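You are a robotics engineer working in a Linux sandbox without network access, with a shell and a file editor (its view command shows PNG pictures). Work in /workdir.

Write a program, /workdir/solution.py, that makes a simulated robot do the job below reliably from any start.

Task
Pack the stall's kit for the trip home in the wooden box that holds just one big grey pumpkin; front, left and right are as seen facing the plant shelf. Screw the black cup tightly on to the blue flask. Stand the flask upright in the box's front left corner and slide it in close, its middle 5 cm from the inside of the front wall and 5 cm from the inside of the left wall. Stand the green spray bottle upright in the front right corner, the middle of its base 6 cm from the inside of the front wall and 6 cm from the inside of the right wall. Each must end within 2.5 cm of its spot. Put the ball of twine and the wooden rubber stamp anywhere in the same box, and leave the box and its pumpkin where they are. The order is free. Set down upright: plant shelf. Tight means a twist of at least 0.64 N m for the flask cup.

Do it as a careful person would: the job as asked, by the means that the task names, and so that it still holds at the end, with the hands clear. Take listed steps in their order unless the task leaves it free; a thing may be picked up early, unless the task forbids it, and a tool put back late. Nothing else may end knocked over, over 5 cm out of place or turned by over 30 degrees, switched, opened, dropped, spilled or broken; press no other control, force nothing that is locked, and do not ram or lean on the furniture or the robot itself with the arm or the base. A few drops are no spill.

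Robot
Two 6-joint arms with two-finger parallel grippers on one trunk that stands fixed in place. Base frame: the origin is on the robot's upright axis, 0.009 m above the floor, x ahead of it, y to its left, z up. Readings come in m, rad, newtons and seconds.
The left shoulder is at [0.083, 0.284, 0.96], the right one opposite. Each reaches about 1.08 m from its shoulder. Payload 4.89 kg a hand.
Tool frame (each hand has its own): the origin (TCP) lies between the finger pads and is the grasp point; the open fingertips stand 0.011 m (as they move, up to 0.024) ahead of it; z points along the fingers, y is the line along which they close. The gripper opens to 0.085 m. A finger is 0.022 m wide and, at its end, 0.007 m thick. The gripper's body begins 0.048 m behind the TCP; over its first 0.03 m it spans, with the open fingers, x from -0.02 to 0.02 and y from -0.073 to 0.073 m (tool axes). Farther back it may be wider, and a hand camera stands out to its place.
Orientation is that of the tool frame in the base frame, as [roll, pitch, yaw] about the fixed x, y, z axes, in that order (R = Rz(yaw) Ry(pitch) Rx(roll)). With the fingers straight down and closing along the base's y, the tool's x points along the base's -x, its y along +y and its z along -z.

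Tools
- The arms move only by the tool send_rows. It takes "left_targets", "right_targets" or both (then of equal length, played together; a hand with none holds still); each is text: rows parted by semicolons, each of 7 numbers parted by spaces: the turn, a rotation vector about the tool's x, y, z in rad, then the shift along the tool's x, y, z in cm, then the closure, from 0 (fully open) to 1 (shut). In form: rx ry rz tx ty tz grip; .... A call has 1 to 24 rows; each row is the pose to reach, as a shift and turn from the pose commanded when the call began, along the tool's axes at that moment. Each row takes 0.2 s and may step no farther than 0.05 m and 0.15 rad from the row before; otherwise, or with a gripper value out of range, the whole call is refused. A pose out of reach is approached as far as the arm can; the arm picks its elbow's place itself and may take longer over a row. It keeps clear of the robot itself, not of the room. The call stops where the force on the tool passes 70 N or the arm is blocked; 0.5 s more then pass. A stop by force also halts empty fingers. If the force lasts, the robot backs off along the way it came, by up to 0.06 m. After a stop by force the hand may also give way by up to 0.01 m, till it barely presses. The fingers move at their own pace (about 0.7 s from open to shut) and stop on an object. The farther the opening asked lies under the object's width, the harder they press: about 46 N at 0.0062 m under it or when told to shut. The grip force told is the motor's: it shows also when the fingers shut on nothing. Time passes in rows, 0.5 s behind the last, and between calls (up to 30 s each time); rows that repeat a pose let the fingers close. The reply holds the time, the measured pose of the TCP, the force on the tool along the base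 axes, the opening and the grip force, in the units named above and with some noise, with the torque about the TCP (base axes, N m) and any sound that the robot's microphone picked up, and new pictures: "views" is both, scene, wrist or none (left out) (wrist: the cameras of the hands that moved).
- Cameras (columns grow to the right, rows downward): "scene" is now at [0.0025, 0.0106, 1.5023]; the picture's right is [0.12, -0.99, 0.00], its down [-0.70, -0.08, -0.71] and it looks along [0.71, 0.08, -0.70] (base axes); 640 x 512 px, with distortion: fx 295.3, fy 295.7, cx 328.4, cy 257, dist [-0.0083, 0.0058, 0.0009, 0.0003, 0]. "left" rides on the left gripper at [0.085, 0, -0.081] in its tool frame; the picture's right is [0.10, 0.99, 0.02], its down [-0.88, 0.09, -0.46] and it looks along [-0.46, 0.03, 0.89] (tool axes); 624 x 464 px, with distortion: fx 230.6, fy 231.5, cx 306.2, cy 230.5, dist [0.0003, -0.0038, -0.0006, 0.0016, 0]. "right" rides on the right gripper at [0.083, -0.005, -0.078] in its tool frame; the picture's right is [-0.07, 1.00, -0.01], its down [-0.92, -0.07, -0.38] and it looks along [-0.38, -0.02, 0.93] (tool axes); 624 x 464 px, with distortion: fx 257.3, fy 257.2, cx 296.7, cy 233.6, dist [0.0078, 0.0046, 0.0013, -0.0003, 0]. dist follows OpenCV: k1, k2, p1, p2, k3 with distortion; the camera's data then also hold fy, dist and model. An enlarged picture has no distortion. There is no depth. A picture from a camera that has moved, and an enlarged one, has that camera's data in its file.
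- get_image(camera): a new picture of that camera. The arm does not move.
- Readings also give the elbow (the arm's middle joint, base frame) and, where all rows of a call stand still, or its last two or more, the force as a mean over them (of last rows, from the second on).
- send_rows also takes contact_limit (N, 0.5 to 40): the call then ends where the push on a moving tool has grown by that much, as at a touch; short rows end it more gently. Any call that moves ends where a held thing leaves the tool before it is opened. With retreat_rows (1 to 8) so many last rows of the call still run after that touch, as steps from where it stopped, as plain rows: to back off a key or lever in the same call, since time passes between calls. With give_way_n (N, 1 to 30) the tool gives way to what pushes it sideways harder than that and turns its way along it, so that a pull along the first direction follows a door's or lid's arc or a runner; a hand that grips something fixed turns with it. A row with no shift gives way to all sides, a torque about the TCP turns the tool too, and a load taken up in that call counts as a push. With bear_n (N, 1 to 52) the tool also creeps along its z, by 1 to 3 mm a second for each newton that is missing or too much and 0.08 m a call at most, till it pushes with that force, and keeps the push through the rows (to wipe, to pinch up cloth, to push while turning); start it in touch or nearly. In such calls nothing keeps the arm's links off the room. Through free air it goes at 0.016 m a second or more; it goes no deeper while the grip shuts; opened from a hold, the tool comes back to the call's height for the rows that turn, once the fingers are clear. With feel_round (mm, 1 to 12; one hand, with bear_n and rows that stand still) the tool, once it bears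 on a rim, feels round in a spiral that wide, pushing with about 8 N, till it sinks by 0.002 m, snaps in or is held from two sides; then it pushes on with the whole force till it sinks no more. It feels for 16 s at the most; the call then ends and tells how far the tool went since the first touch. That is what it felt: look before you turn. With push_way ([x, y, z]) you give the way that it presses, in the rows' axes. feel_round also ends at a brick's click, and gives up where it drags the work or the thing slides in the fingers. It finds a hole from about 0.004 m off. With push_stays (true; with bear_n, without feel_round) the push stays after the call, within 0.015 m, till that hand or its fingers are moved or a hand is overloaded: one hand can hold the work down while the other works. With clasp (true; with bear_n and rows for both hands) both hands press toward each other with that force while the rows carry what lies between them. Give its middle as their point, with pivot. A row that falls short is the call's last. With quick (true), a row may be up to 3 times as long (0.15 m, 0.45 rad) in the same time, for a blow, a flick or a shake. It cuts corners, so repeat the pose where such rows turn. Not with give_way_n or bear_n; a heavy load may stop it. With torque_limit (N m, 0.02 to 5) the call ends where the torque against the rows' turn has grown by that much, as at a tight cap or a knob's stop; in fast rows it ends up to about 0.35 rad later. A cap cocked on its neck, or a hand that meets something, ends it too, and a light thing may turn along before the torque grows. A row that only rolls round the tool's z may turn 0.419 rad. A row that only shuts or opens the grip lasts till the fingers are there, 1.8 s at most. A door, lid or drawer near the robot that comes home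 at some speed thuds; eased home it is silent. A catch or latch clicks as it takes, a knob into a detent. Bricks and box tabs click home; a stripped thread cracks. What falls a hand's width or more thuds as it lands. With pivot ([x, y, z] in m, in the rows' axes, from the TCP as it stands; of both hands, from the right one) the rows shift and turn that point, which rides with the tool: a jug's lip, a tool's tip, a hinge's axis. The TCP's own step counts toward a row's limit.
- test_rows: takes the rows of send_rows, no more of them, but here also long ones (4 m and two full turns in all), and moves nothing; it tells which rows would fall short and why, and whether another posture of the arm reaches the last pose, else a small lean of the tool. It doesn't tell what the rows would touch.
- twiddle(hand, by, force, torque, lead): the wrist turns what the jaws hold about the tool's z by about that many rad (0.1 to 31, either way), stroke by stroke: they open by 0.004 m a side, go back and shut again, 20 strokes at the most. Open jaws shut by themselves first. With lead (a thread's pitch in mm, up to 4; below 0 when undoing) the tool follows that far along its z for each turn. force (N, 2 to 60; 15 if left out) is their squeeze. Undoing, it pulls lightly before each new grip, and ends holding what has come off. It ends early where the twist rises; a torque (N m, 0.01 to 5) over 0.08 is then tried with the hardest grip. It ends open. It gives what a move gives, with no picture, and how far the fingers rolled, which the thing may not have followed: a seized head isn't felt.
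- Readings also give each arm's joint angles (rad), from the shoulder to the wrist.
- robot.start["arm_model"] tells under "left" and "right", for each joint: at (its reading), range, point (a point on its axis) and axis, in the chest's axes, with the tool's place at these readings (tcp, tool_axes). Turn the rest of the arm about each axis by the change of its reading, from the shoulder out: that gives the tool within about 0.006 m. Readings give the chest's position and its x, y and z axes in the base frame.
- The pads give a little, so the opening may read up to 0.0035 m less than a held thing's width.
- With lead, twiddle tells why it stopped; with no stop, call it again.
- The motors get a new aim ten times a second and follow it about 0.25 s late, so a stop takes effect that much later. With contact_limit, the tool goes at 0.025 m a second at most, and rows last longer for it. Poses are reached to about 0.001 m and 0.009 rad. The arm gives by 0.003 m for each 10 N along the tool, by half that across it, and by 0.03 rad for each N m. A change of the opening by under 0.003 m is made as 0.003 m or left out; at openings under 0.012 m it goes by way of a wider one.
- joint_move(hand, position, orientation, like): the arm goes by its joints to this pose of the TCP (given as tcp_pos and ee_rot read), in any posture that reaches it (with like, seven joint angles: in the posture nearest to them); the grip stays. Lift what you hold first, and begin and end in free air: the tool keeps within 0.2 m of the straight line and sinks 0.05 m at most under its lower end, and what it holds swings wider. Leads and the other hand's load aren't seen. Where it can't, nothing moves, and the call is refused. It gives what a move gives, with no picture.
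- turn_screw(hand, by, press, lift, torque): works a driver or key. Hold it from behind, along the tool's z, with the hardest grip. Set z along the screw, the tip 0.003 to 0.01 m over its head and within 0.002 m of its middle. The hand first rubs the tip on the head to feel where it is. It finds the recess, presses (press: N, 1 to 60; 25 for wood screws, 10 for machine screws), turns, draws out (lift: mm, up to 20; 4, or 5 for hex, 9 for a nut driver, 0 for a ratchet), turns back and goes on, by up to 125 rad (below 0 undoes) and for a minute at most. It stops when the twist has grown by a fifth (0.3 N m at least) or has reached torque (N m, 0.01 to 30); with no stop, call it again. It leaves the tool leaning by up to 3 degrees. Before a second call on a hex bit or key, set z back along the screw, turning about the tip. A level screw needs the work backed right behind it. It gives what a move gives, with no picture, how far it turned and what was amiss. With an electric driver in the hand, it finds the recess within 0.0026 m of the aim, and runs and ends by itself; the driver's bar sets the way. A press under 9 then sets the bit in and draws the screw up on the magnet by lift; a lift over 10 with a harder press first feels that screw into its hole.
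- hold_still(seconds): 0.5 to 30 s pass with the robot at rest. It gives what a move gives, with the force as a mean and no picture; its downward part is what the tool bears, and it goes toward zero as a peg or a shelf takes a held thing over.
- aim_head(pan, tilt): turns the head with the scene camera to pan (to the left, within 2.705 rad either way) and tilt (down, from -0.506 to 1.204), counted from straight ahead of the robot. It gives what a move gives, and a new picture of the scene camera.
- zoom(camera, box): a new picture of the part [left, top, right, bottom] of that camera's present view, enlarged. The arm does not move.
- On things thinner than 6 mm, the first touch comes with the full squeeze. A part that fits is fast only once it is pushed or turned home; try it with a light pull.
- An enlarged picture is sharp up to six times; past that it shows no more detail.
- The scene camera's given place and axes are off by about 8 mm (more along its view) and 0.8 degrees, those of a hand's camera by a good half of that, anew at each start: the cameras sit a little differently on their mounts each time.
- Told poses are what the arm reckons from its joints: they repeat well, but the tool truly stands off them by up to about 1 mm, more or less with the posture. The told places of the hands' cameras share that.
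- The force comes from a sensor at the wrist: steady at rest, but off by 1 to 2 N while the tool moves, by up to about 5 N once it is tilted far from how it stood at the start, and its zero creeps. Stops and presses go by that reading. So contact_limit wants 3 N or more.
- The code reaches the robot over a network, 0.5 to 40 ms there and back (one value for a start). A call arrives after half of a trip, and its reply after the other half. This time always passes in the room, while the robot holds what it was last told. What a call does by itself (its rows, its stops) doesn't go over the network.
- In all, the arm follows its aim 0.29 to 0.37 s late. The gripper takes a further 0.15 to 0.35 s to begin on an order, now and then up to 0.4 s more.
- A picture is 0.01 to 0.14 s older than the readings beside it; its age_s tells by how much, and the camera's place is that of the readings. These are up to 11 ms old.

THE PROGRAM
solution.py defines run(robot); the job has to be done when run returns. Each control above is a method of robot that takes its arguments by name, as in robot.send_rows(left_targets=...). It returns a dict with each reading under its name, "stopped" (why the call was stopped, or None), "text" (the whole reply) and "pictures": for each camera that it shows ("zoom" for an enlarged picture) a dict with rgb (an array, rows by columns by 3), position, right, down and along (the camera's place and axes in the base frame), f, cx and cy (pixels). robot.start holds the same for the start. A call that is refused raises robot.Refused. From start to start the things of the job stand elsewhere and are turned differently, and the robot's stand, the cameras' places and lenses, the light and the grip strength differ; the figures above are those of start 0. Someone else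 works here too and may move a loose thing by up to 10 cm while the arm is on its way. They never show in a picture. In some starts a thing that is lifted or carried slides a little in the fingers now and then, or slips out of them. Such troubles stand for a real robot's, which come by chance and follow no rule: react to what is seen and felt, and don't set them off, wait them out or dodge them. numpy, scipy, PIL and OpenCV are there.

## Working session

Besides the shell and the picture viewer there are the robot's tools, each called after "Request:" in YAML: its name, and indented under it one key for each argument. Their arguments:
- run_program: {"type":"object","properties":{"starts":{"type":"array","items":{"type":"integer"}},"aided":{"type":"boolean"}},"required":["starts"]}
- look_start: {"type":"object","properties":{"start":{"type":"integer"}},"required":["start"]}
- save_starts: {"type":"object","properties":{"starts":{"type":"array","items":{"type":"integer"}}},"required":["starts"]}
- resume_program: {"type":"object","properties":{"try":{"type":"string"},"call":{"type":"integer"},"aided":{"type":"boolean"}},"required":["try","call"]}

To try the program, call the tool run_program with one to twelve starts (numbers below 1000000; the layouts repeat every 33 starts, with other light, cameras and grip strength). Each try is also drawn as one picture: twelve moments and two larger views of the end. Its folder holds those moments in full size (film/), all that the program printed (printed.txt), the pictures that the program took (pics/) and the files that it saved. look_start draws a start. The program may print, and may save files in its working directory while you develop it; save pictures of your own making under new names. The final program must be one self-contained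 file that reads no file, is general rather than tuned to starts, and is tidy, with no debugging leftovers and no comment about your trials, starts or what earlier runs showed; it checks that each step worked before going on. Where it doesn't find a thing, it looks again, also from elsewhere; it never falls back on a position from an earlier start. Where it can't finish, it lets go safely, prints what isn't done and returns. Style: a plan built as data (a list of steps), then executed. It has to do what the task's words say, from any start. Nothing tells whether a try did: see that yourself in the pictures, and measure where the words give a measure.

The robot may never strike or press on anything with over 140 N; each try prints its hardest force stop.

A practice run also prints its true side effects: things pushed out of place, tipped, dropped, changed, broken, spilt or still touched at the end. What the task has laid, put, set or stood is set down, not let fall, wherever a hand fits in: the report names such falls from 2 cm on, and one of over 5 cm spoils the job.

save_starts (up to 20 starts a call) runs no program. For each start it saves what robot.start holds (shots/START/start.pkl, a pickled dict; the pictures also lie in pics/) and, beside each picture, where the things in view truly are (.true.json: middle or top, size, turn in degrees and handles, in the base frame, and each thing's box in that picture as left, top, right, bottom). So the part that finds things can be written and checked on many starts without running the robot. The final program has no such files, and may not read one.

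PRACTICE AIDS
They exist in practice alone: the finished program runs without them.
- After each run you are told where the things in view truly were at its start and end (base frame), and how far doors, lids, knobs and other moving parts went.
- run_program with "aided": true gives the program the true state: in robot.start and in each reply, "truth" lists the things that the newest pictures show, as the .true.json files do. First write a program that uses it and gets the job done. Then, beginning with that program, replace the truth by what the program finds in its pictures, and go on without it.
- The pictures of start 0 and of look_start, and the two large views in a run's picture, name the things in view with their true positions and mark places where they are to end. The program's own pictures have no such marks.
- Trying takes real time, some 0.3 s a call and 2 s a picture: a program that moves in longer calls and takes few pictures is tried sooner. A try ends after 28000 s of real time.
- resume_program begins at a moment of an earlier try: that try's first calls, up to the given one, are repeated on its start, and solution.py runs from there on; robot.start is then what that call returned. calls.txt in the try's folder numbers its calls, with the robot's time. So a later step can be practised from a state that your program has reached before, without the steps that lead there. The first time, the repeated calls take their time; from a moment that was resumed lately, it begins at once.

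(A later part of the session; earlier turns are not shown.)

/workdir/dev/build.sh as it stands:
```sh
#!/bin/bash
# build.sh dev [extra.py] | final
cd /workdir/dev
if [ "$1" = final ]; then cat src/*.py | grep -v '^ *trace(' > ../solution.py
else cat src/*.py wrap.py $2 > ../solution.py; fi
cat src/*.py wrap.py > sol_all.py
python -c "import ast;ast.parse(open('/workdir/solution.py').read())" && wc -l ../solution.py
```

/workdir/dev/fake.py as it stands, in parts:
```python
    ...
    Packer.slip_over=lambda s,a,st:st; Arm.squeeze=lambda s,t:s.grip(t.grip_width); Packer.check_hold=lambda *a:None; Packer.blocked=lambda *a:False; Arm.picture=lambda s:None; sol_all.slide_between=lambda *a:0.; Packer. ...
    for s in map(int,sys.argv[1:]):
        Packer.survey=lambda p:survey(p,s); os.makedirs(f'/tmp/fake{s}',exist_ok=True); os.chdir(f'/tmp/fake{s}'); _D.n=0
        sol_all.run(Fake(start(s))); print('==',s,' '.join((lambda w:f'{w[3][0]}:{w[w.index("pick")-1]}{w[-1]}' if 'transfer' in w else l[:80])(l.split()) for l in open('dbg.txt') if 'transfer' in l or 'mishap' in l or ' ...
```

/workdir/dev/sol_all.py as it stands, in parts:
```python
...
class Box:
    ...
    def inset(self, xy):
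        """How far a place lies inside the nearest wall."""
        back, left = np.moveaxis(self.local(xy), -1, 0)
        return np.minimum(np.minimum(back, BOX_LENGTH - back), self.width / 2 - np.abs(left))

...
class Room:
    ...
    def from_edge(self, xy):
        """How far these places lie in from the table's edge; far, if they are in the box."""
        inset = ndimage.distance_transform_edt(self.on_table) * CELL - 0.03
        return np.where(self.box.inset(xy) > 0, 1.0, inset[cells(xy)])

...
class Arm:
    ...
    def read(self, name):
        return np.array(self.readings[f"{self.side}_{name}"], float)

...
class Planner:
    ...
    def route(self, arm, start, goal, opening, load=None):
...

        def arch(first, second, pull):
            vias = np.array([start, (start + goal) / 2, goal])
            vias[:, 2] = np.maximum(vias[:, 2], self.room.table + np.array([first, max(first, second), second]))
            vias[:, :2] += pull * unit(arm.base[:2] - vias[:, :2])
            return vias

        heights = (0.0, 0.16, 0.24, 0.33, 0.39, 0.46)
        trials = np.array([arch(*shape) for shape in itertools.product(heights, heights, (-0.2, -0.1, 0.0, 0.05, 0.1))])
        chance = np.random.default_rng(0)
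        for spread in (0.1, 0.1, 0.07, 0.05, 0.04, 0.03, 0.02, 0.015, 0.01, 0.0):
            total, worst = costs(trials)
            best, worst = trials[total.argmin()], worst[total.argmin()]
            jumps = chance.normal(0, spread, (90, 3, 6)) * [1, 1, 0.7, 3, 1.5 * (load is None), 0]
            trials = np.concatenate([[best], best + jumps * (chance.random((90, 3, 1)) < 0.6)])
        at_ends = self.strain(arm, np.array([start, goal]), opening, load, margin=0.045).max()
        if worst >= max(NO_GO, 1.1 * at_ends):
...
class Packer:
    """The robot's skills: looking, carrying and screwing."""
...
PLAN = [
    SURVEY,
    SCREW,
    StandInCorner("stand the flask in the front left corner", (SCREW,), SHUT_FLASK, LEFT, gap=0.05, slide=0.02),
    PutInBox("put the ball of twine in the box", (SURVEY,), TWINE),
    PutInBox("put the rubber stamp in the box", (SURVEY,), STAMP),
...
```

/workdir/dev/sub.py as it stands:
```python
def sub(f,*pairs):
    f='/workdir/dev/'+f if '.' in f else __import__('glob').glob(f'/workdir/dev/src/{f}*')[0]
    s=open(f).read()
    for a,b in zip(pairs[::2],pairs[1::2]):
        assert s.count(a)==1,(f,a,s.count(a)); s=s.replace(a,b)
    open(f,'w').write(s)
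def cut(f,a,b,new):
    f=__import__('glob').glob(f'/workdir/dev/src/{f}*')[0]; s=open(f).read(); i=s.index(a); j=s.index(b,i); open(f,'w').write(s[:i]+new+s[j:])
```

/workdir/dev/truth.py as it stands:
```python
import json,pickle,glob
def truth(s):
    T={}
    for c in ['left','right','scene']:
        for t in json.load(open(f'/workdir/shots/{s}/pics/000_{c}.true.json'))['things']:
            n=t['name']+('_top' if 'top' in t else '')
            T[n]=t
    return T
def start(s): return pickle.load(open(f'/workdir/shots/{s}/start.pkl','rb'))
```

```bash
cd /workdir/dev; python - <<'E'
s=open('fake.py').read()
s=s.replace("    for s in map(int,sys.argv[1:]):","""    if os.environ.get('ORD'): P=list(sol_all.PLAN); sol_all.PLAN[:]=[P[0]]+[P['_cftsm'.index(c)] for c in os.environ['ORD']]+[P[-1]]
    oh=Packer.haul
    def haul(p,t,a,b):
        W=oh(p,t,a,b); C=np.array([a,*W])[:,:2]; Q=np.concatenate([np.linspace(u,v,50) for u,v in zip(C,C[1:])]); off=(p.room.from_edge(Q)<0)&(p.room.box.inset(Q)<0)
        EX.append(round(100*np.linalg.norm(np.diff(Q,axis=0),axis=1)[off[1:]].sum())); return W
    Packer.haul=haul
    for s in map(int,sys.argv[1:]):
        EX=[]""").replace("[:200])","[:200],[e for e in EX if e])")
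open('fake.py','w').write(s)
E
python -c "import rl"; for o in cmfts ctsmf; do (ORD=$o; export ORD; mkdir -p /tmp/o$o; sed "s#/tmp/fake{s}#/tmp/o$o/{s}#g" fake.py > /tmp/fake_$o.py; timeout 560 python /tmp/fake_$o.py 0 1 2 4 6 7 13 16 18 21 22 28 > /tmp/out_$o.txt 2>&1) & done; wait; for o in cmfts ctsmf; do echo $o; cat /tmp/out_$o.txt; done
```

```text
cmfts
== 0 l:cup0.4 l:bottle1.4 r:bottle0.8 r:flask0.0 r:twine1.9 l:stamp1.3 r:stamp1.2 [16, 17, 15, 16]
== 1 l:cup0.5 l:bottle1.0 r:bottle0.5 r:flask0.0 r:twine2.5 r:stamp0.7 [17, 16, 16, 17]
== 2 l:cup0.3 r:bottle0.5 r:flask0.0 r:twine1.8 r:stamp1.1 [18, 15, 15, 15]
== 4 l:cup1.2 r:bottle2.2 r:flask0.3 r:twine5.0 r:stamp2.9 [9, 5, 2, 5]
== 6 l:cup0.7 l:bottle0.8 r:bottle0.5 r:flask0.0 r:twine4.4 r:stamp0.8 [14, 15, 14, 15]
== 7 l:cup0.4 l:bottle1.1 r:bottle0.4 r:flask0.0 l:twine2.6 r:twine1.9 r:stamp3.1 [14, 18, 17, 17]
== 13 l:cup0.4 l:bottle1.2 r:bottle0.4 r:flask0.3 r:twine3.1 r:stamp2.5 [17, 15, 15, 15]
== 16 l:cup1.2 r:bottle0.1 r:flask0.0 r:twine2.3 l:stamp1.2 r:stamp1.1 [38, 16, 15, 15]
Not done: put the ball of twine in the box (there is no room for the hand with the ball of twine).
== 18 l:cup0.3 l:bottle1.9 r:bottle0.6 r:flask0.3 [72 157s] mishap STUCK there is no room for the hand with the ball of twine
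 r:stamp2.7 [92 211s] mishap STUCK there is no room for the hand with the ball o [14, 15, 15]
== 21 l:cup1.7 r:bottle2.5 r:flask1.1 l:twine4.8 r:twine3.8 l:stamp3.2 r:stamp3.1 [16, 15, 15, 15]
== 22 l:cup0.3 l:bottle1.5 r:bottle0.3 l:flask0.6 r:twine4.4 l:stamp4.8 [17, 14, 15, 16]
== 28 l:cup0.6 l:bottle1.0 r:bottle0.5 r:flask0.0 r:twine2.6 r:stamp1.9 [36, 16, 15, 16]
ctsmf
== 0 l:cup0.4 r:twine1.8 r:stamp5.2 l:bottle1.3 r:bottle0.8 r:twine5.6 r:flask0.0 r:twine2.1 [15, 30, 15, 15, 17, 16]
== 1 l:cup0.5 r:twine2.9 r:stamp0.8 l:bottle1.0 r:bottle0.4 r:flask0.0 [15, 15, 15, 16]
== 2 l:cup0.3 l:twine3.3 r:twine1.3 r:stamp2.0 r:bottle0.5 r:flask0.0 [15, 15, 18, 15]
== 4 l:cup1.2 l:twine3.7 r:stamp1.0 r:bottle2.2 r:flask0.3 [1, 4, 5, 5]
== 6 l:cup0.7 r:twine5.9 r:stamp2.4 l:bottle0.8 r:bottle0.5 r:flask0.0 [15, 14, 15, 15]
== 7 l:cup0.4 l:twine4.8 r:twine3.5 r:stamp1.2 l:bottle1.1 r:bottle0.4 r:flask0.0 [15, 15, 14, 18]
== 13 l:cup0.4 r:twine1.6 l:stamp1.7 r:stamp1.1 l:bottle1.1 r:bottle0.4 r:flask0.3 [15, 18, 17, 15]
== 16 l:cup1.2 r:twine2.6 l:stamp1.8 r:stamp1.2 r:bottle0.1 r:flask0.0 [14, 14, 38, 16]
== 18 l:cup0.3 l:twine5.7 r:twine2.5 r:stamp2.8 l:bottle1.8 r:bottle1.3 r:flask0.3 [15, 14, 15, 15]
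== 21 l:cup1.7 l:twine3.5 r:twine1.2 r:stamp2.3 r:bottle2.5 r:flask1.1 [16, 15, 16, 15]
== 22 l:cup0.3 r:twine1.2 r:stamp2.3 l:bottle1.2 r:bottle0.3 l:flask0.6 [16, 14, 16, 14]
== 28 l:cup0.6 l:twine6.5 r:stamp1.5 l:bottle1.0 r:bottle0.5 r:flask0.0 [15, 16, 36, 15]
```

```bash
cd /workdir/dev; for o in cmtsf cftsm; do (ORD=$o; export ORD; mkdir -p /tmp/o$o; sed "s#/tmp/fake{s}#/tmp/o$o/{s}#g" fake.py > /tmp/fake_$o.py; timeout 570 python /tmp/fake_$o.py 0 1 2 4 6 7 13 16 18 21 22 28 > /tmp/out_$o.txt 2>&1) & done; wait; for o in cmtsf cftsm; do echo $o; cat /tmp/out_$o.txt; done
```

```text
cmtsf
== 0 l:cup0.4 l:bottle1.4 r:bottle0.8 r:twine1.9 l:stamp2.1 r:stamp2.0 r:flask0.0 [16, 15, 15, 16]
== 1 l:cup0.5 l:bottle1.0 r:bottle0.5 r:twine3.0 r:stamp1.0 r:flask0.0 [17, 15, 15, 16]
== 2 l:cup0.3 r:bottle0.5 l:twine2.7 r:twine2.1 r:stamp2.1 r:flask0.0 [18, 16, 15, 15]
== 4 l:cup1.2 r:bottle2.2 l:twine3.7 r:stamp1.2 r:flask0.3 [9, 1, 5, 5]
== 6 l:cup0.7 l:bottle0.8 r:bottle0.5 r:twine6.3 r:stamp1.8 r:flask0.0 [14, 15, 14, 15]
== 7 l:cup0.4 l:bottle1.1 r:bottle0.4 l:twine3.6 r:twine2.5 r:stamp1.7 r:flask0.0 [14, 15, 15, 18]
== 13 l:cup0.4 l:bottle1.2 r:bottle0.4 r:twine2.3 l:stamp2.1 r:stamp1.3 r:flask0.3 [17, 15, 17, 15]
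== 16 l:cup1.2 r:bottle0.1 r:twine3.2 l:stamp1.9 r:stamp1.1 r:flask0.0 [38, 14, 15, 16]
== 18 l:cup0.3 l:bottle1.9 r:bottle0.6 l:twine5.9 r:twine4.8 l:stamp6.9 r:stamp6.0 r:flask0.3 [14, 29, 15, 15]
== 21 l:cup1.7 r:bottle2.5 l:twine5.3 r:twine4.0 r:stamp4.5 r:flask1.1 [16, 16, 15, 15]
== 22 l:cup0.3 l:bottle1.5 r:bottle0.3 l:twine2.6 l:stamp2.6 r:stamp1.3 l:flask0.6 [17, 15, 16, 14]
== 28 l:cup0.6 l:bottle1.0 r:bottle0.5 r:twine6.2 r:stamp1.6 r:flask0.0 [36, 14, 15, 15]
cftsm
== 0 l:cup0.4 r:flask0.0 r:twine1.2 l:stamp1.1 r:stamp1.0 l:bottle0.9 r:bottle0.4 [17, 15, 16, 35]
== 1 l:cup0.5 r:flask0.0 r:twine1.9 r:stamp1.0 l:bottle0.9 r:bottle0.1 [16, 15, 15, 34]
== 2 l:cup0.3 r:flask0.0 r:twine2.5 r:stamp1.0 r:bottle0.4 [15, 14, 16, 33]
== 4 l:cup1.2 r:flask0.3 r:twine3.1 r:stamp0.8 r:bottle2.2 [5, 5, 5, 28]
== 6 l:cup0.7 r:flask0.0 r:twine3.9 r:stamp0.7 l:bottle0.7 r:bottle0.2 [15, 15, 14, 33]
== 7 l:cup0.4 r:flask0.0 l:twine2.6 r:twine1.3 r:stamp1.3 l:bottle1.0 r:bottle0.3 [18, 16, 16, 35]
== 13 l:cup0.4 r:flask0.3 r:twine2.6 r:stamp1.1 l:bottle0.8 r:bottle0.4 [15, 15, 15, 34]
== 16 l:cup1.2 r:flask0.0 r:twine1.5 l:stamp1.0 r:stamp0.6 r:bottle0.1 [16, 15, 15, 35]
== 18 l:cup0.3 r:flask0.3 l:twine3.2 r:twine2.1 r:stamp1.2 l:bottle1.3 r:bottle0.4 [15, 16, 14, 34]
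== 21 l:cup1.7 r:flask1.1 l:twine2.6 r:twine1.4 l:stamp2.8 r:stamp2.2 r:bottle2.5 [15, 15, 16, 33]
== 22 l:cup0.3 l:flask0.6 r:twine1.3 r:stamp3.4 l:bottle1.2 r:bottle0.3 [14, 15, 15, 34]
== 28 l:cup0.6 r:flask0.0 r:twine1.9 r:stamp2.0 l:bottle0.7 r:bottle0.4 [16, 16, 17, 34]
```

```bash
cd /workdir/dev; python - <<'E'
from sub import *
sub('70',"(-0.2, -0.1, 0.0, 0.05, 0.1)","(-0.1, 0.0, 0.05, 0.1)")
E
./build.sh dev; rm -rf /tmp/src_bak4; cp -r src /tmp/src_bak4; df -h /workdir | tail -1
```

```text
1899 ../solution.py
/dev/vda        252G  6.1G   76G   8% /
```

Request:
run_program:
  starts: [25,26,27,29,31,32,61,63,36,47]
  aided: true

```text
start 25: the program ran to its end; ended at 701 s after 269 calls; force stops 0; side effects: none; picture: runs/019_start25/film.png
truly, at the start (base frame, m): flask cup middle [0.548, 0.324, 0.79], turned -88.0 degrees; vacuum flask middle [0.517, 0.213, 0.883], turned -42.0 degrees; left wooden box top [0.939, -0.18, 0.726], turned -88.0 degrees; plant mister middle [0.651, 0.532, 0.869], turned -88.0 degrees; twine ball middle [0.725, 0.328, 0.792], turned -39.0 degrees; left wooden box middle [0.941, -0.179, 0.784], turned -88.0 degrees; rubber stamp middle [0.749, 0.169, 0.796], turned -140.0 degrees; plant mister trigger middle [0.65, 0.563, 0.937], turned to -0.0 degrees (shut 0.0, open 20.0)
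truly, at the end (base frame, m): flask cup middle [0.748, -0.079, 0.958], turned -97.0 degrees; vacuum flask middle [0.748, -0.079, 0.852], turned -50.0 degrees; left wooden box top [0.939, -0.18, 0.726], turned -88.0 degrees; plant mister middle [0.763, -0.272, 0.838], turned -90.0 degrees; twine ball middle [0.89, -0.119, 0.761], turned -3.0 degrees; left wooden box middle [0.941, -0.179, 0.784], turned -88.0 degrees; rubber stamp middle [0.913, -0.241, 0.765], turned -140.0 degrees
truly, parts that move: plant mister trigger turns from 0 (shut) to 20 (open) degrees: -0 at the start, -0 to -0 on the way, -0 at the end; shop scale tare button slides from 0 (shut) to 2 (open) mm: -0 at the start, -0 to -0 on the way, -0 at the end

start 26: the program ran to its end; ended at 642 s after 251 calls; force stops 0; side effects: none; picture: runs/019_start26/film.png
truly, at the start (base frame, m): flask cup middle [0.562, 0.277, 0.788], turned -93.0 degrees; vacuum flask middle [0.56, 0.165, 0.881], turned -72.0 degrees; left wooden box top [0.914, -0.254, 0.724], turned -93.0 degrees; plant mister middle [0.733, 0.445, 0.867], turned -93.0 degrees; twine ball middle [0.688, 0.259, 0.79], turned 172.0 degrees; left wooden box middle [0.916, -0.254, 0.782], turned -93.0 degrees; rubber stamp middle [0.675, 0.153, 0.794], turned -138.0 degrees; plant mister trigger middle [0.735, 0.476, 0.935], turned to -0.0 degrees (shut 0.0, open 20.0)
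truly, at the end (base frame, m): flask cup middle [0.733, -0.14, 0.956], turned -83.0 degrees; vacuum flask middle [0.733, -0.14, 0.85], turned -73.0 degrees; plant mister middle [0.734, -0.331, 0.836], turned -90.0 degrees; twine ball middle [0.871, -0.222, 0.759], turned 174.0 degrees; left wooden box middle [0.916, -0.254, 0.782], turned -93.0 degrees; rubber stamp middle [0.864, -0.343, 0.763], turned -139.0 degrees
truly, parts that move: plant mister trigger turns from 0 (shut) to 20 (open) degrees: -0 at the start, -0 to -0 on the way, -0 at the end; shop scale tare button slides from 0 (shut) to 2 (open) mm: -0 at the start, -0 to -0 on the way, -0 at the end

start 27: the program ran to its end; ended at 697 s after 276 calls; force stops 0; side effects: none; picture: runs/019_start27/film.png
truly, at the start (base frame, m): flask cup middle [0.533, 0.375, 0.803], turned -85.0 degrees; vacuum flask middle [0.51, 0.246, 0.896], turned -176.0 degrees; left wooden box top [0.956, -0.102, 0.739], turned -85.0 degrees; plant mister middle [0.648, 0.516, 0.882], turned -85.0 degrees; twine ball middle [0.748, 0.543, 0.802], turned 108.0 degrees; left wooden box middle [0.959, -0.102, 0.797], turned -85.0 degrees; rubber stamp middle [0.603, 0.276, 0.809], turned -54.0 degrees; plant mister trigger middle [0.645, 0.547, 0.95], turned to -0.0 degrees (shut 0.0, open 20.0)
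truly, at the end (base frame, m): flask cup middle [0.76, -0.013, 0.971], turned -85.0 degrees; vacuum flask middle [0.76, -0.013, 0.865], turned -177.0 degrees; left wooden box top [0.956, -0.102, 0.739], turned -85.0 degrees; plant mister middle [0.79, -0.209, 0.851], turned -90.0 degrees; twine ball middle [0.904, -0.05, 0.771], turned -172.0 degrees; left wooden box middle [0.959, -0.102, 0.797], turned -85.0 degrees; rubber stamp middle [0.87, -0.144, 0.778], turned -55.0 degrees
truly, parts that move: plant mister trigger turns from 0 (shut) to 20 (open) degrees: -0 at the start, -0 to -0 on the way, -0 at the end; shop scale tare button slides from 0 (shut) to 2 (open) mm: -0 at the start, -0 to -0 on the way, -0 at the end

start 29: the program ran to its end; ended at 566 s after 219 calls; force stops 0; side effects: none; picture: runs/019_start29/film.png
truly, at the start (base frame, m): flask cup middle [0.495, 0.353, 0.801], turned -86.0 degrees; vacuum flask middle [0.6, 0.413, 0.895], turned -116.0 degrees; left wooden box top [0.906, -0.135, 0.737], turned -86.0 degrees; plant mister middle [0.674, 0.537, 0.881], turned -86.0 degrees; twine ball middle [0.673, 0.231, 0.801], turned -158.0 degrees; left wooden box middle [0.908, -0.134, 0.795], turned -86.0 degrees; rubber stamp middle [0.567, 0.247, 0.807], turned 114.0 degrees; plant mister trigger middle [0.672, 0.567, 0.949], turned to -0.0 degrees (shut 0.0, open 20.0)
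truly, at the end (base frame, m): flask cup middle [0.713, -0.045, 0.969], turned -88.0 degrees; vacuum flask middle [0.713, -0.045, 0.864], turned -117.0 degrees; left wooden box top [0.906, -0.135, 0.737], turned -86.0 degrees; plant mister middle [0.732, -0.24, 0.85], turned -45.0 degrees; twine ball middle [0.878, -0.108, 0.77], turned -162.0 degrees; left wooden box middle [0.908, -0.134, 0.795], turned -86.0 degrees; rubber stamp middle [0.824, -0.203, 0.776], turned 113.0 degrees
truly, parts that move: plant mister trigger turns from 0 (shut) to 20 (open) degrees: -0 at the start, -0 to -0 on the way, -0 at the end; shop scale tare button slides from 0 (shut) to 2 (open) mm: -0 at the start, -0 to -0 on the way, -0 at the end

start 31: the program ran to its end; ended at 698 s after 268 calls; force stops 0; side effects: none; picture: runs/019_start31/film.png
truly, at the start (base frame, m): flask cup middle [0.501, 0.354, 0.802], turned -85.0 degrees; vacuum flask middle [0.603, 0.255, 0.896], turned 2.0 degrees; left wooden box top [0.92, -0.126, 0.738], turned -85.0 degrees; plant mister middle [0.671, 0.566, 0.882], turned -85.0 degrees; twine ball middle [0.647, 0.363, 0.801], turned -137.0 degrees; left wooden box middle [0.923, -0.125, 0.796], turned -85.0 degrees; rubber stamp middle [0.705, 0.235, 0.808], turned 109.0 degrees; plant mister trigger middle [0.668, 0.597, 0.949], turned to -0.0 degrees (shut 0.0, open 20.0)
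truly, at the end (base frame, m): flask cup middle [0.723, -0.036, 0.97], turned -83.0 degrees; vacuum flask middle [0.723, -0.036, 0.865], turned -1.0 degrees; left wooden box top [0.92, -0.126, 0.738], turned -85.0 degrees; plant mister middle [0.749, -0.236, 0.851], turned -45.0 degrees; twine ball middle [0.886, -0.039, 0.77], turned -149.0 degrees; left wooden box middle [0.923, -0.125, 0.796], turned -85.0 degrees; rubber stamp middle [0.875, -0.161, 0.777], turned 109.0 degrees
truly, parts that move: plant mister trigger turns from 0 (shut) to 20 (open) degrees: -0 at the start, -0 to -0 on the way, -0 at the end; shop scale tare button slides from 0 (shut) to 2 (open) mm: -0 at the start, -0 to -0 on the way, -0 at the end

start 32: the program ran to its end; ended at 609 s after 237 calls; force stops 0; side effects: none; picture: runs/019_start32/film.png
truly, at the start (base frame, m): flask cup middle [0.54, 0.284, 0.791], turned -87.0 degrees; vacuum flask middle [0.597, 0.158, 0.884], turned -152.0 degrees; left wooden box top [0.944, -0.209, 0.727], turned -87.0 degrees; plant mister middle [0.733, 0.354, 0.87], turned -87.0 degrees; twine ball middle [0.764, 0.225, 0.793], turned -33.0 degrees; left wooden box middle [0.946, -0.209, 0.785], turned -87.0 degrees; rubber stamp middle [0.466, 0.193, 0.797], turned 99.0 degrees; plant mister trigger middle [0.732, 0.385, 0.938], turned to -0.0 degrees (shut 0.0, open 20.0)
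truly, at the end (base frame, m): flask cup middle [0.751, -0.116, 0.959], turned -103.0 degrees; vacuum flask middle [0.751, -0.116, 0.853], turned -168.0 degrees; plant mister middle [0.771, -0.306, 0.839], turned -90.0 degrees; twine ball middle [0.896, -0.179, 0.762], turned -3.0 degrees; left wooden box middle [0.946, -0.209, 0.785], turned -87.0 degrees; rubber stamp middle [0.86, -0.304, 0.766], turned 99.0 degrees
truly, parts that move: plant mister trigger turns from 0 (shut) to 20 (open) degrees: -0 at the start, -0 to -0 on the way, -0 at the end; shop scale tare button slides from 0 (shut) to 2 (open) mm: -0 at the start, -0 to -0 on the way, -0 at the end

start 61: the program ran to its end; ended at 615 s after 238 calls; force stops 0; side effects: none; picture: runs/019_start61/film.png
truly, at the start (base frame, m): flask cup middle [0.493, 0.307, 0.794], turned -85.0 degrees; vacuum flask middle [0.537, 0.208, 0.887], turned 124.0 degrees; left wooden box top [0.91, -0.175, 0.73], turned -85.0 degrees; plant mister middle [0.741, 0.257, 0.873], turned -85.0 degrees; twine ball middle [0.648, 0.287, 0.793], turned 180.0 degrees; left wooden box middle [0.912, -0.175, 0.788], turned -85.0 degrees; rubber stamp middle [0.694, 0.152, 0.8], turned -165.0 degrees; plant mister trigger middle [0.739, 0.288, 0.941], turned to -0.0 degrees (shut 0.0, open 20.0)
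truly, at the end (base frame, m): flask cup middle [0.715, -0.085, 0.962], turned -88.0 degrees; vacuum flask middle [0.715, -0.085, 0.856], turned 121.0 degrees; plant mister middle [0.741, -0.277, 0.842], turned -90.0 degrees; twine ball middle [0.865, -0.181, 0.762], turned 180.0 degrees; left wooden box middle [0.912, -0.175, 0.788], turned -85.0 degrees; rubber stamp middle [0.831, -0.273, 0.769], turned 90.0 degrees
truly, parts that move: plant mister trigger turns from 0 (shut) to 20 (open) degrees: -0 at the start, -0 to -0 on the way, -0 at the end; shop scale tare button slides from 0 (shut) to 2 (open) mm: -0 at the start, -0 to -0 on the way, -0 at the end

start 63: the program ran to its end; ended at 668 s after 259 calls; force stops 0; side effects: none; picture: runs/019_start63/film.png
truly, at the start (base frame, m): flask cup middle [0.544, 0.292, 0.797], turned -93.0 degrees; vacuum flask middle [0.528, 0.146, 0.891], turned 141.0 degrees; left wooden box top [0.892, -0.242, 0.733], turned -93.0 degrees; plant mister middle [0.625, 0.586, 0.877], turned -93.0 degrees; twine ball middle [0.705, 0.169, 0.796], turned 172.0 degrees; left wooden box middle [0.894, -0.242, 0.791], turned -93.0 degrees; rubber stamp middle [0.775, 0.35, 0.803], turned -15.0 degrees; plant mister trigger middle [0.627, 0.616, 0.945], turned to -0.0 degrees (shut 0.0, open 20.0)
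truly, at the end (base frame, m): flask cup middle [0.711, -0.128, 0.965], turned -121.0 degrees; vacuum flask middle [0.711, -0.128, 0.86], turned 127.0 degrees; plant mister middle [0.712, -0.322, 0.846], turned -90.0 degrees; twine ball middle [0.866, -0.242, 0.765], turned 167.0 degrees; left wooden box middle [0.894, -0.242, 0.791], turned -93.0 degrees; rubber stamp middle [0.82, -0.331, 0.772], turned -11.0 degrees; small pumpkin middle [0.662, -0.648, 0.84], turned 124.0 degrees; small pumpkin middle [0.666, -0.54, 0.835], turned -155.0 degrees
truly, parts that move: plant mister trigger turns from 0 (shut) to 20 (open) degrees: -0 at the start, -0 to -0 on the way, -0 at the end; shop scale tare button slides from 0 (shut) to 2 (open) mm: -0 at the start, -0 to -0 on the way, -0 at the end

start 36: the program ran to its end; ended at 556 s after 213 calls; force stops 0; side effects: none; picture: runs/019_start36/film.png
truly, at the start (base frame, m): flask cup middle [0.51, 0.273, 0.79], turned -90.0 degrees; vacuum flask middle [0.517, 0.138, 0.883], turned -10.0 degrees; left wooden box top [0.887, -0.241, 0.726], turned -90.0 degrees; plant mister middle [0.47, 0.469, 0.869], turned -90.0 degrees; twine ball middle [0.723, 0.137, 0.793], turned 62.0 degrees; left wooden box middle [0.889, -0.241, 0.784], turned -90.0 degrees; rubber stamp middle [0.635, 0.227, 0.796], turned 169.0 degrees; plant mister trigger middle [0.47, 0.499, 0.937], turned to -0.0 degrees (shut 0.0, open 20.0)
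truly, at the end (base frame, m): flask cup middle [0.699, -0.138, 0.958], turned -91.0 degrees; vacuum flask middle [0.699, -0.138, 0.852], turned -11.0 degrees; left wooden box top [0.887, -0.241, 0.726], turned -90.0 degrees; plant mister middle [0.712, -0.329, 0.838], turned -90.0 degrees; twine ball middle [0.84, -0.241, 0.762], turned 62.0 degrees; left wooden box middle [0.889, -0.241, 0.784], turned -90.0 degrees; rubber stamp middle [0.899, -0.153, 0.765], turned 170.0 degrees
truly, parts that move: plant mister trigger turns from 0 (shut) to 20 (open) degrees: -0 at the start, -0 to -0 on the way, -0 at the end; shop scale tare button slides from 0 (shut) to 2 (open) mm: -0 at the start, -0 to -0 on the way, -0 at the end

start 47: the program ran to its end; ended at 672 s after 259 calls; force stops 0; side effects: none; picture: runs/019_start47/film.png
truly, at the start (base frame, m): flask cup middle [0.518, 0.298, 0.792], turned -90.0 degrees; vacuum flask middle [0.566, 0.168, 0.886], turned 53.0 degrees; left wooden box top [0.894, -0.217, 0.728], turned -90.0 degrees; plant mister middle [0.494, 0.529, 0.872], turned -90.0 degrees; twine ball middle [0.758, 0.367, 0.795], turned -83.0 degrees; left wooden box middle [0.896, -0.216, 0.786], turned -90.0 degrees; rubber stamp middle [0.68, 0.217, 0.798], turned -37.0 degrees; plant mister trigger middle [0.494, 0.559, 0.939], turned to -0.0 degrees (shut 0.0, open 20.0)
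truly, at the end (base frame, m): flask cup middle [0.708, -0.111, 0.96], turned -92.0 degrees; vacuum flask middle [0.708, -0.111, 0.855], turned 51.0 degrees; plant mister middle [0.719, -0.303, 0.841], turned -90.0 degrees; twine ball middle [0.847, -0.217, 0.764], turned -84.0 degrees; left wooden box middle [0.896, -0.216, 0.786], turned -90.0 degrees; rubber stamp middle [0.907, -0.126, 0.767], turned -7.0 degrees
truly, parts that move: plant mister trigger turns from 0 (shut) to 20 (open) degrees: -0 at the start, -0 to -0 on the way, -0 at the end; shop scale tare button slides from 0 (shut) to 2 (open) mm: -0 at the start, -0 to -0 on the way, -0 at the end
```

```bash
cd /workdir/dev; python summ.py 019 | cut -c1-260 | grep -v '^ *$\|END calls' | head -70
```

```text
== 019_start25 flask [2.6 2.6] spray [0.6 1.7]
   |54 l:cup c0.5 l0 dz4 err[-1.3 -2.9] tw6.109 twist5 g68 |105 r:flask c0.1 l0 dz-2 |130 r:twine c2.3 l30
   MISHAP[139] the ball of twine slid in the fingers
   |147 r:twine c2.4 l30
   MISHAP[156] the ball of twine slid in the fingers
   |163 r:twine c2.6 l30 dz0 |187 r:stamp c1.1 l15 dz-1 |211 l:bottle c1.0 l0 dz1 |230 r:bottle c0.4 l15 dz6
== 019_start26 flask [ 3.3 -0.6] spray [4.7 1.2]
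   |54 l:cup c0.4 l0 dz6 tw5.794 twist20 g58 |105 r:flask c0.0 l0 dz-1 |130 r:twine c1.4 l15 dz2 |154 r:stamp c1.0 l0 dz1 |179 l:bottle c0.8 l0
   MISHAP[188] the spray bottle slid in the fingers
   |195 l:bottle c0.8 l0
   !! [205] stopped in row 12 (left hand): the held thing left the tool; the commanded pose is now the measured one []
   MISHAP[205] stopped in row 12 (left hand): the held thing left the tool; the commanded pose is now the measured one
   |211 r:bottle c0.8 l15 dz4
== 019_start27 flask [2.5 0.7] spray [ 4.7 -4.6]
   |54 l:cup c0.4 l0 dz6 tw5.794 twist20 g53 |105 r:flask c0.3 l15 dz2 |131 l:twine c5.3 l-15 dz-1 |151 r:twine c1.9 l15 NOTclose[158]
   MISHAP[158] the ball of twine is not where it was
   |162 r:twine c3.7 l30 dz4 tilt90 NOTfound[183] |193 r:stamp c0.9 l15 dz0 |218 l:bottle c1.2 l0 dz2 |237 r:bottle c0.4 l15 dz4
== 019_start29 flask [ 3.7 -1.8] spray [ 4.  -3.3]
   |54 l:cup c0.3 l0 dz5 err[-2.  -1.8] tw5.777 twist24 g64 |106 l:flask c0.3 l15 dz3 |131 r:twine c1.9 l15 dz1 |156 r:stamp c0.8 l0 dz3 tilt4 |181 l:bottle c2.1 l30 dz4 slid[0 0 6 6 6]
== 019_start31 flask [1.6 1.8] spray [ 4.9 -5.4]
   |54 l:cup c0.3 l0 dz5 err[-4.1 -3.1] tw5.777 twist21 g68 |106 r:flask c0.3 l15 dz-1 |131 r:twine c2.3 l30 dz-39
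   MISHAP[146] the ball of twine did not come to rest where it should
   |156 r:twine c2.3 l30 dz-40
   MISHAP[172] the ball of twine did not come to rest where it should
   |182 r:twine c2.3 l30 dz-0 |206 r:stamp c1.0 l15 dz-1 |230 l:bottle c2.8 l30 dz4 slid[0 0 3 8 8]
== 019_start32 flask [ 2.1 -2. ] spray [ 1.8 -0.3]
   |54 l:cup c0.3 l0 dz3 err[-2.7 -1.1] tw6.231 twist5 g92 |105 r:flask c0.0 l0 dz1 |130 r:twine c2.8 l30 dz4 |154 r:stamp c1.4 l0 dz2 |179 l:bottle c0.7 l0 dz4 |198 r:bottle c0.4 l15 dz4
== 019_start36 flask [ 2. -2.] spray [ 5.  -0.5]
   |54 l:cup c0.6 l15 dz5 err[-1.9 -1.9] tw5.777 twist16 g75 |104 r:flask c0.0 l0 dz1 |129 r:twine c1.1 l0 dz1 |152 r:stamp c0.8 l15 dz-5 tilt4 |175 r:bottle c2.1 l30 dz3
== 019_start47 flask [4. 1.] spray [5.  1.5]
   |54 l:cup c0.4 l0 dz3 err[-4.8  0.6] tw5.794 twist7 g74 |106 r:flask c0.1 l0 dz2 |132 l:twine c2.2 l0 dz-1 |151 r:twine c1.0 l0 dz0 |177 r:stamp c1.5 l15 dz-1 |201 l:bottle c0.9 l0 dz3 |220 r:bottle c0.4 l15 dz5
== 019_start61 flask [3.6 1.7] spray [2.1 0.6]
   |54 l:cup c0.6 l0 dz6 err[-1.4 -2.3] tw5.777 twist15 g64 |105 r:flask c0.0 l0 dz-1 |130 r:twine c1.8 l15 dz-0 |155 r:stamp c2.0 l0 dz-1 |180 l:bottle c0.7 l0 dz0 |199 r:bottle c0.4 l15 dz3
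== 019_start63 flask [ 3.3 -0.6] spray [ 4.8 -1.8]
   |54 l:cup c0.3 l0 dz5 err[-1.5 -2.5] tw6.144 twist5 g56 |105 r:flask c0.0 l0 dz-1 |130 r:twine c1.5 l0 dz-3 |154 l:stamp c1.6 l0 dz0 |173 r:stamp c1.4 l0 dz4 slid[ 0 -4 -3 -3 -4] tilt13 |200 l:bottle c1.0 l0 dz6 |219 r:bottle c0.4 l15 dz1
```

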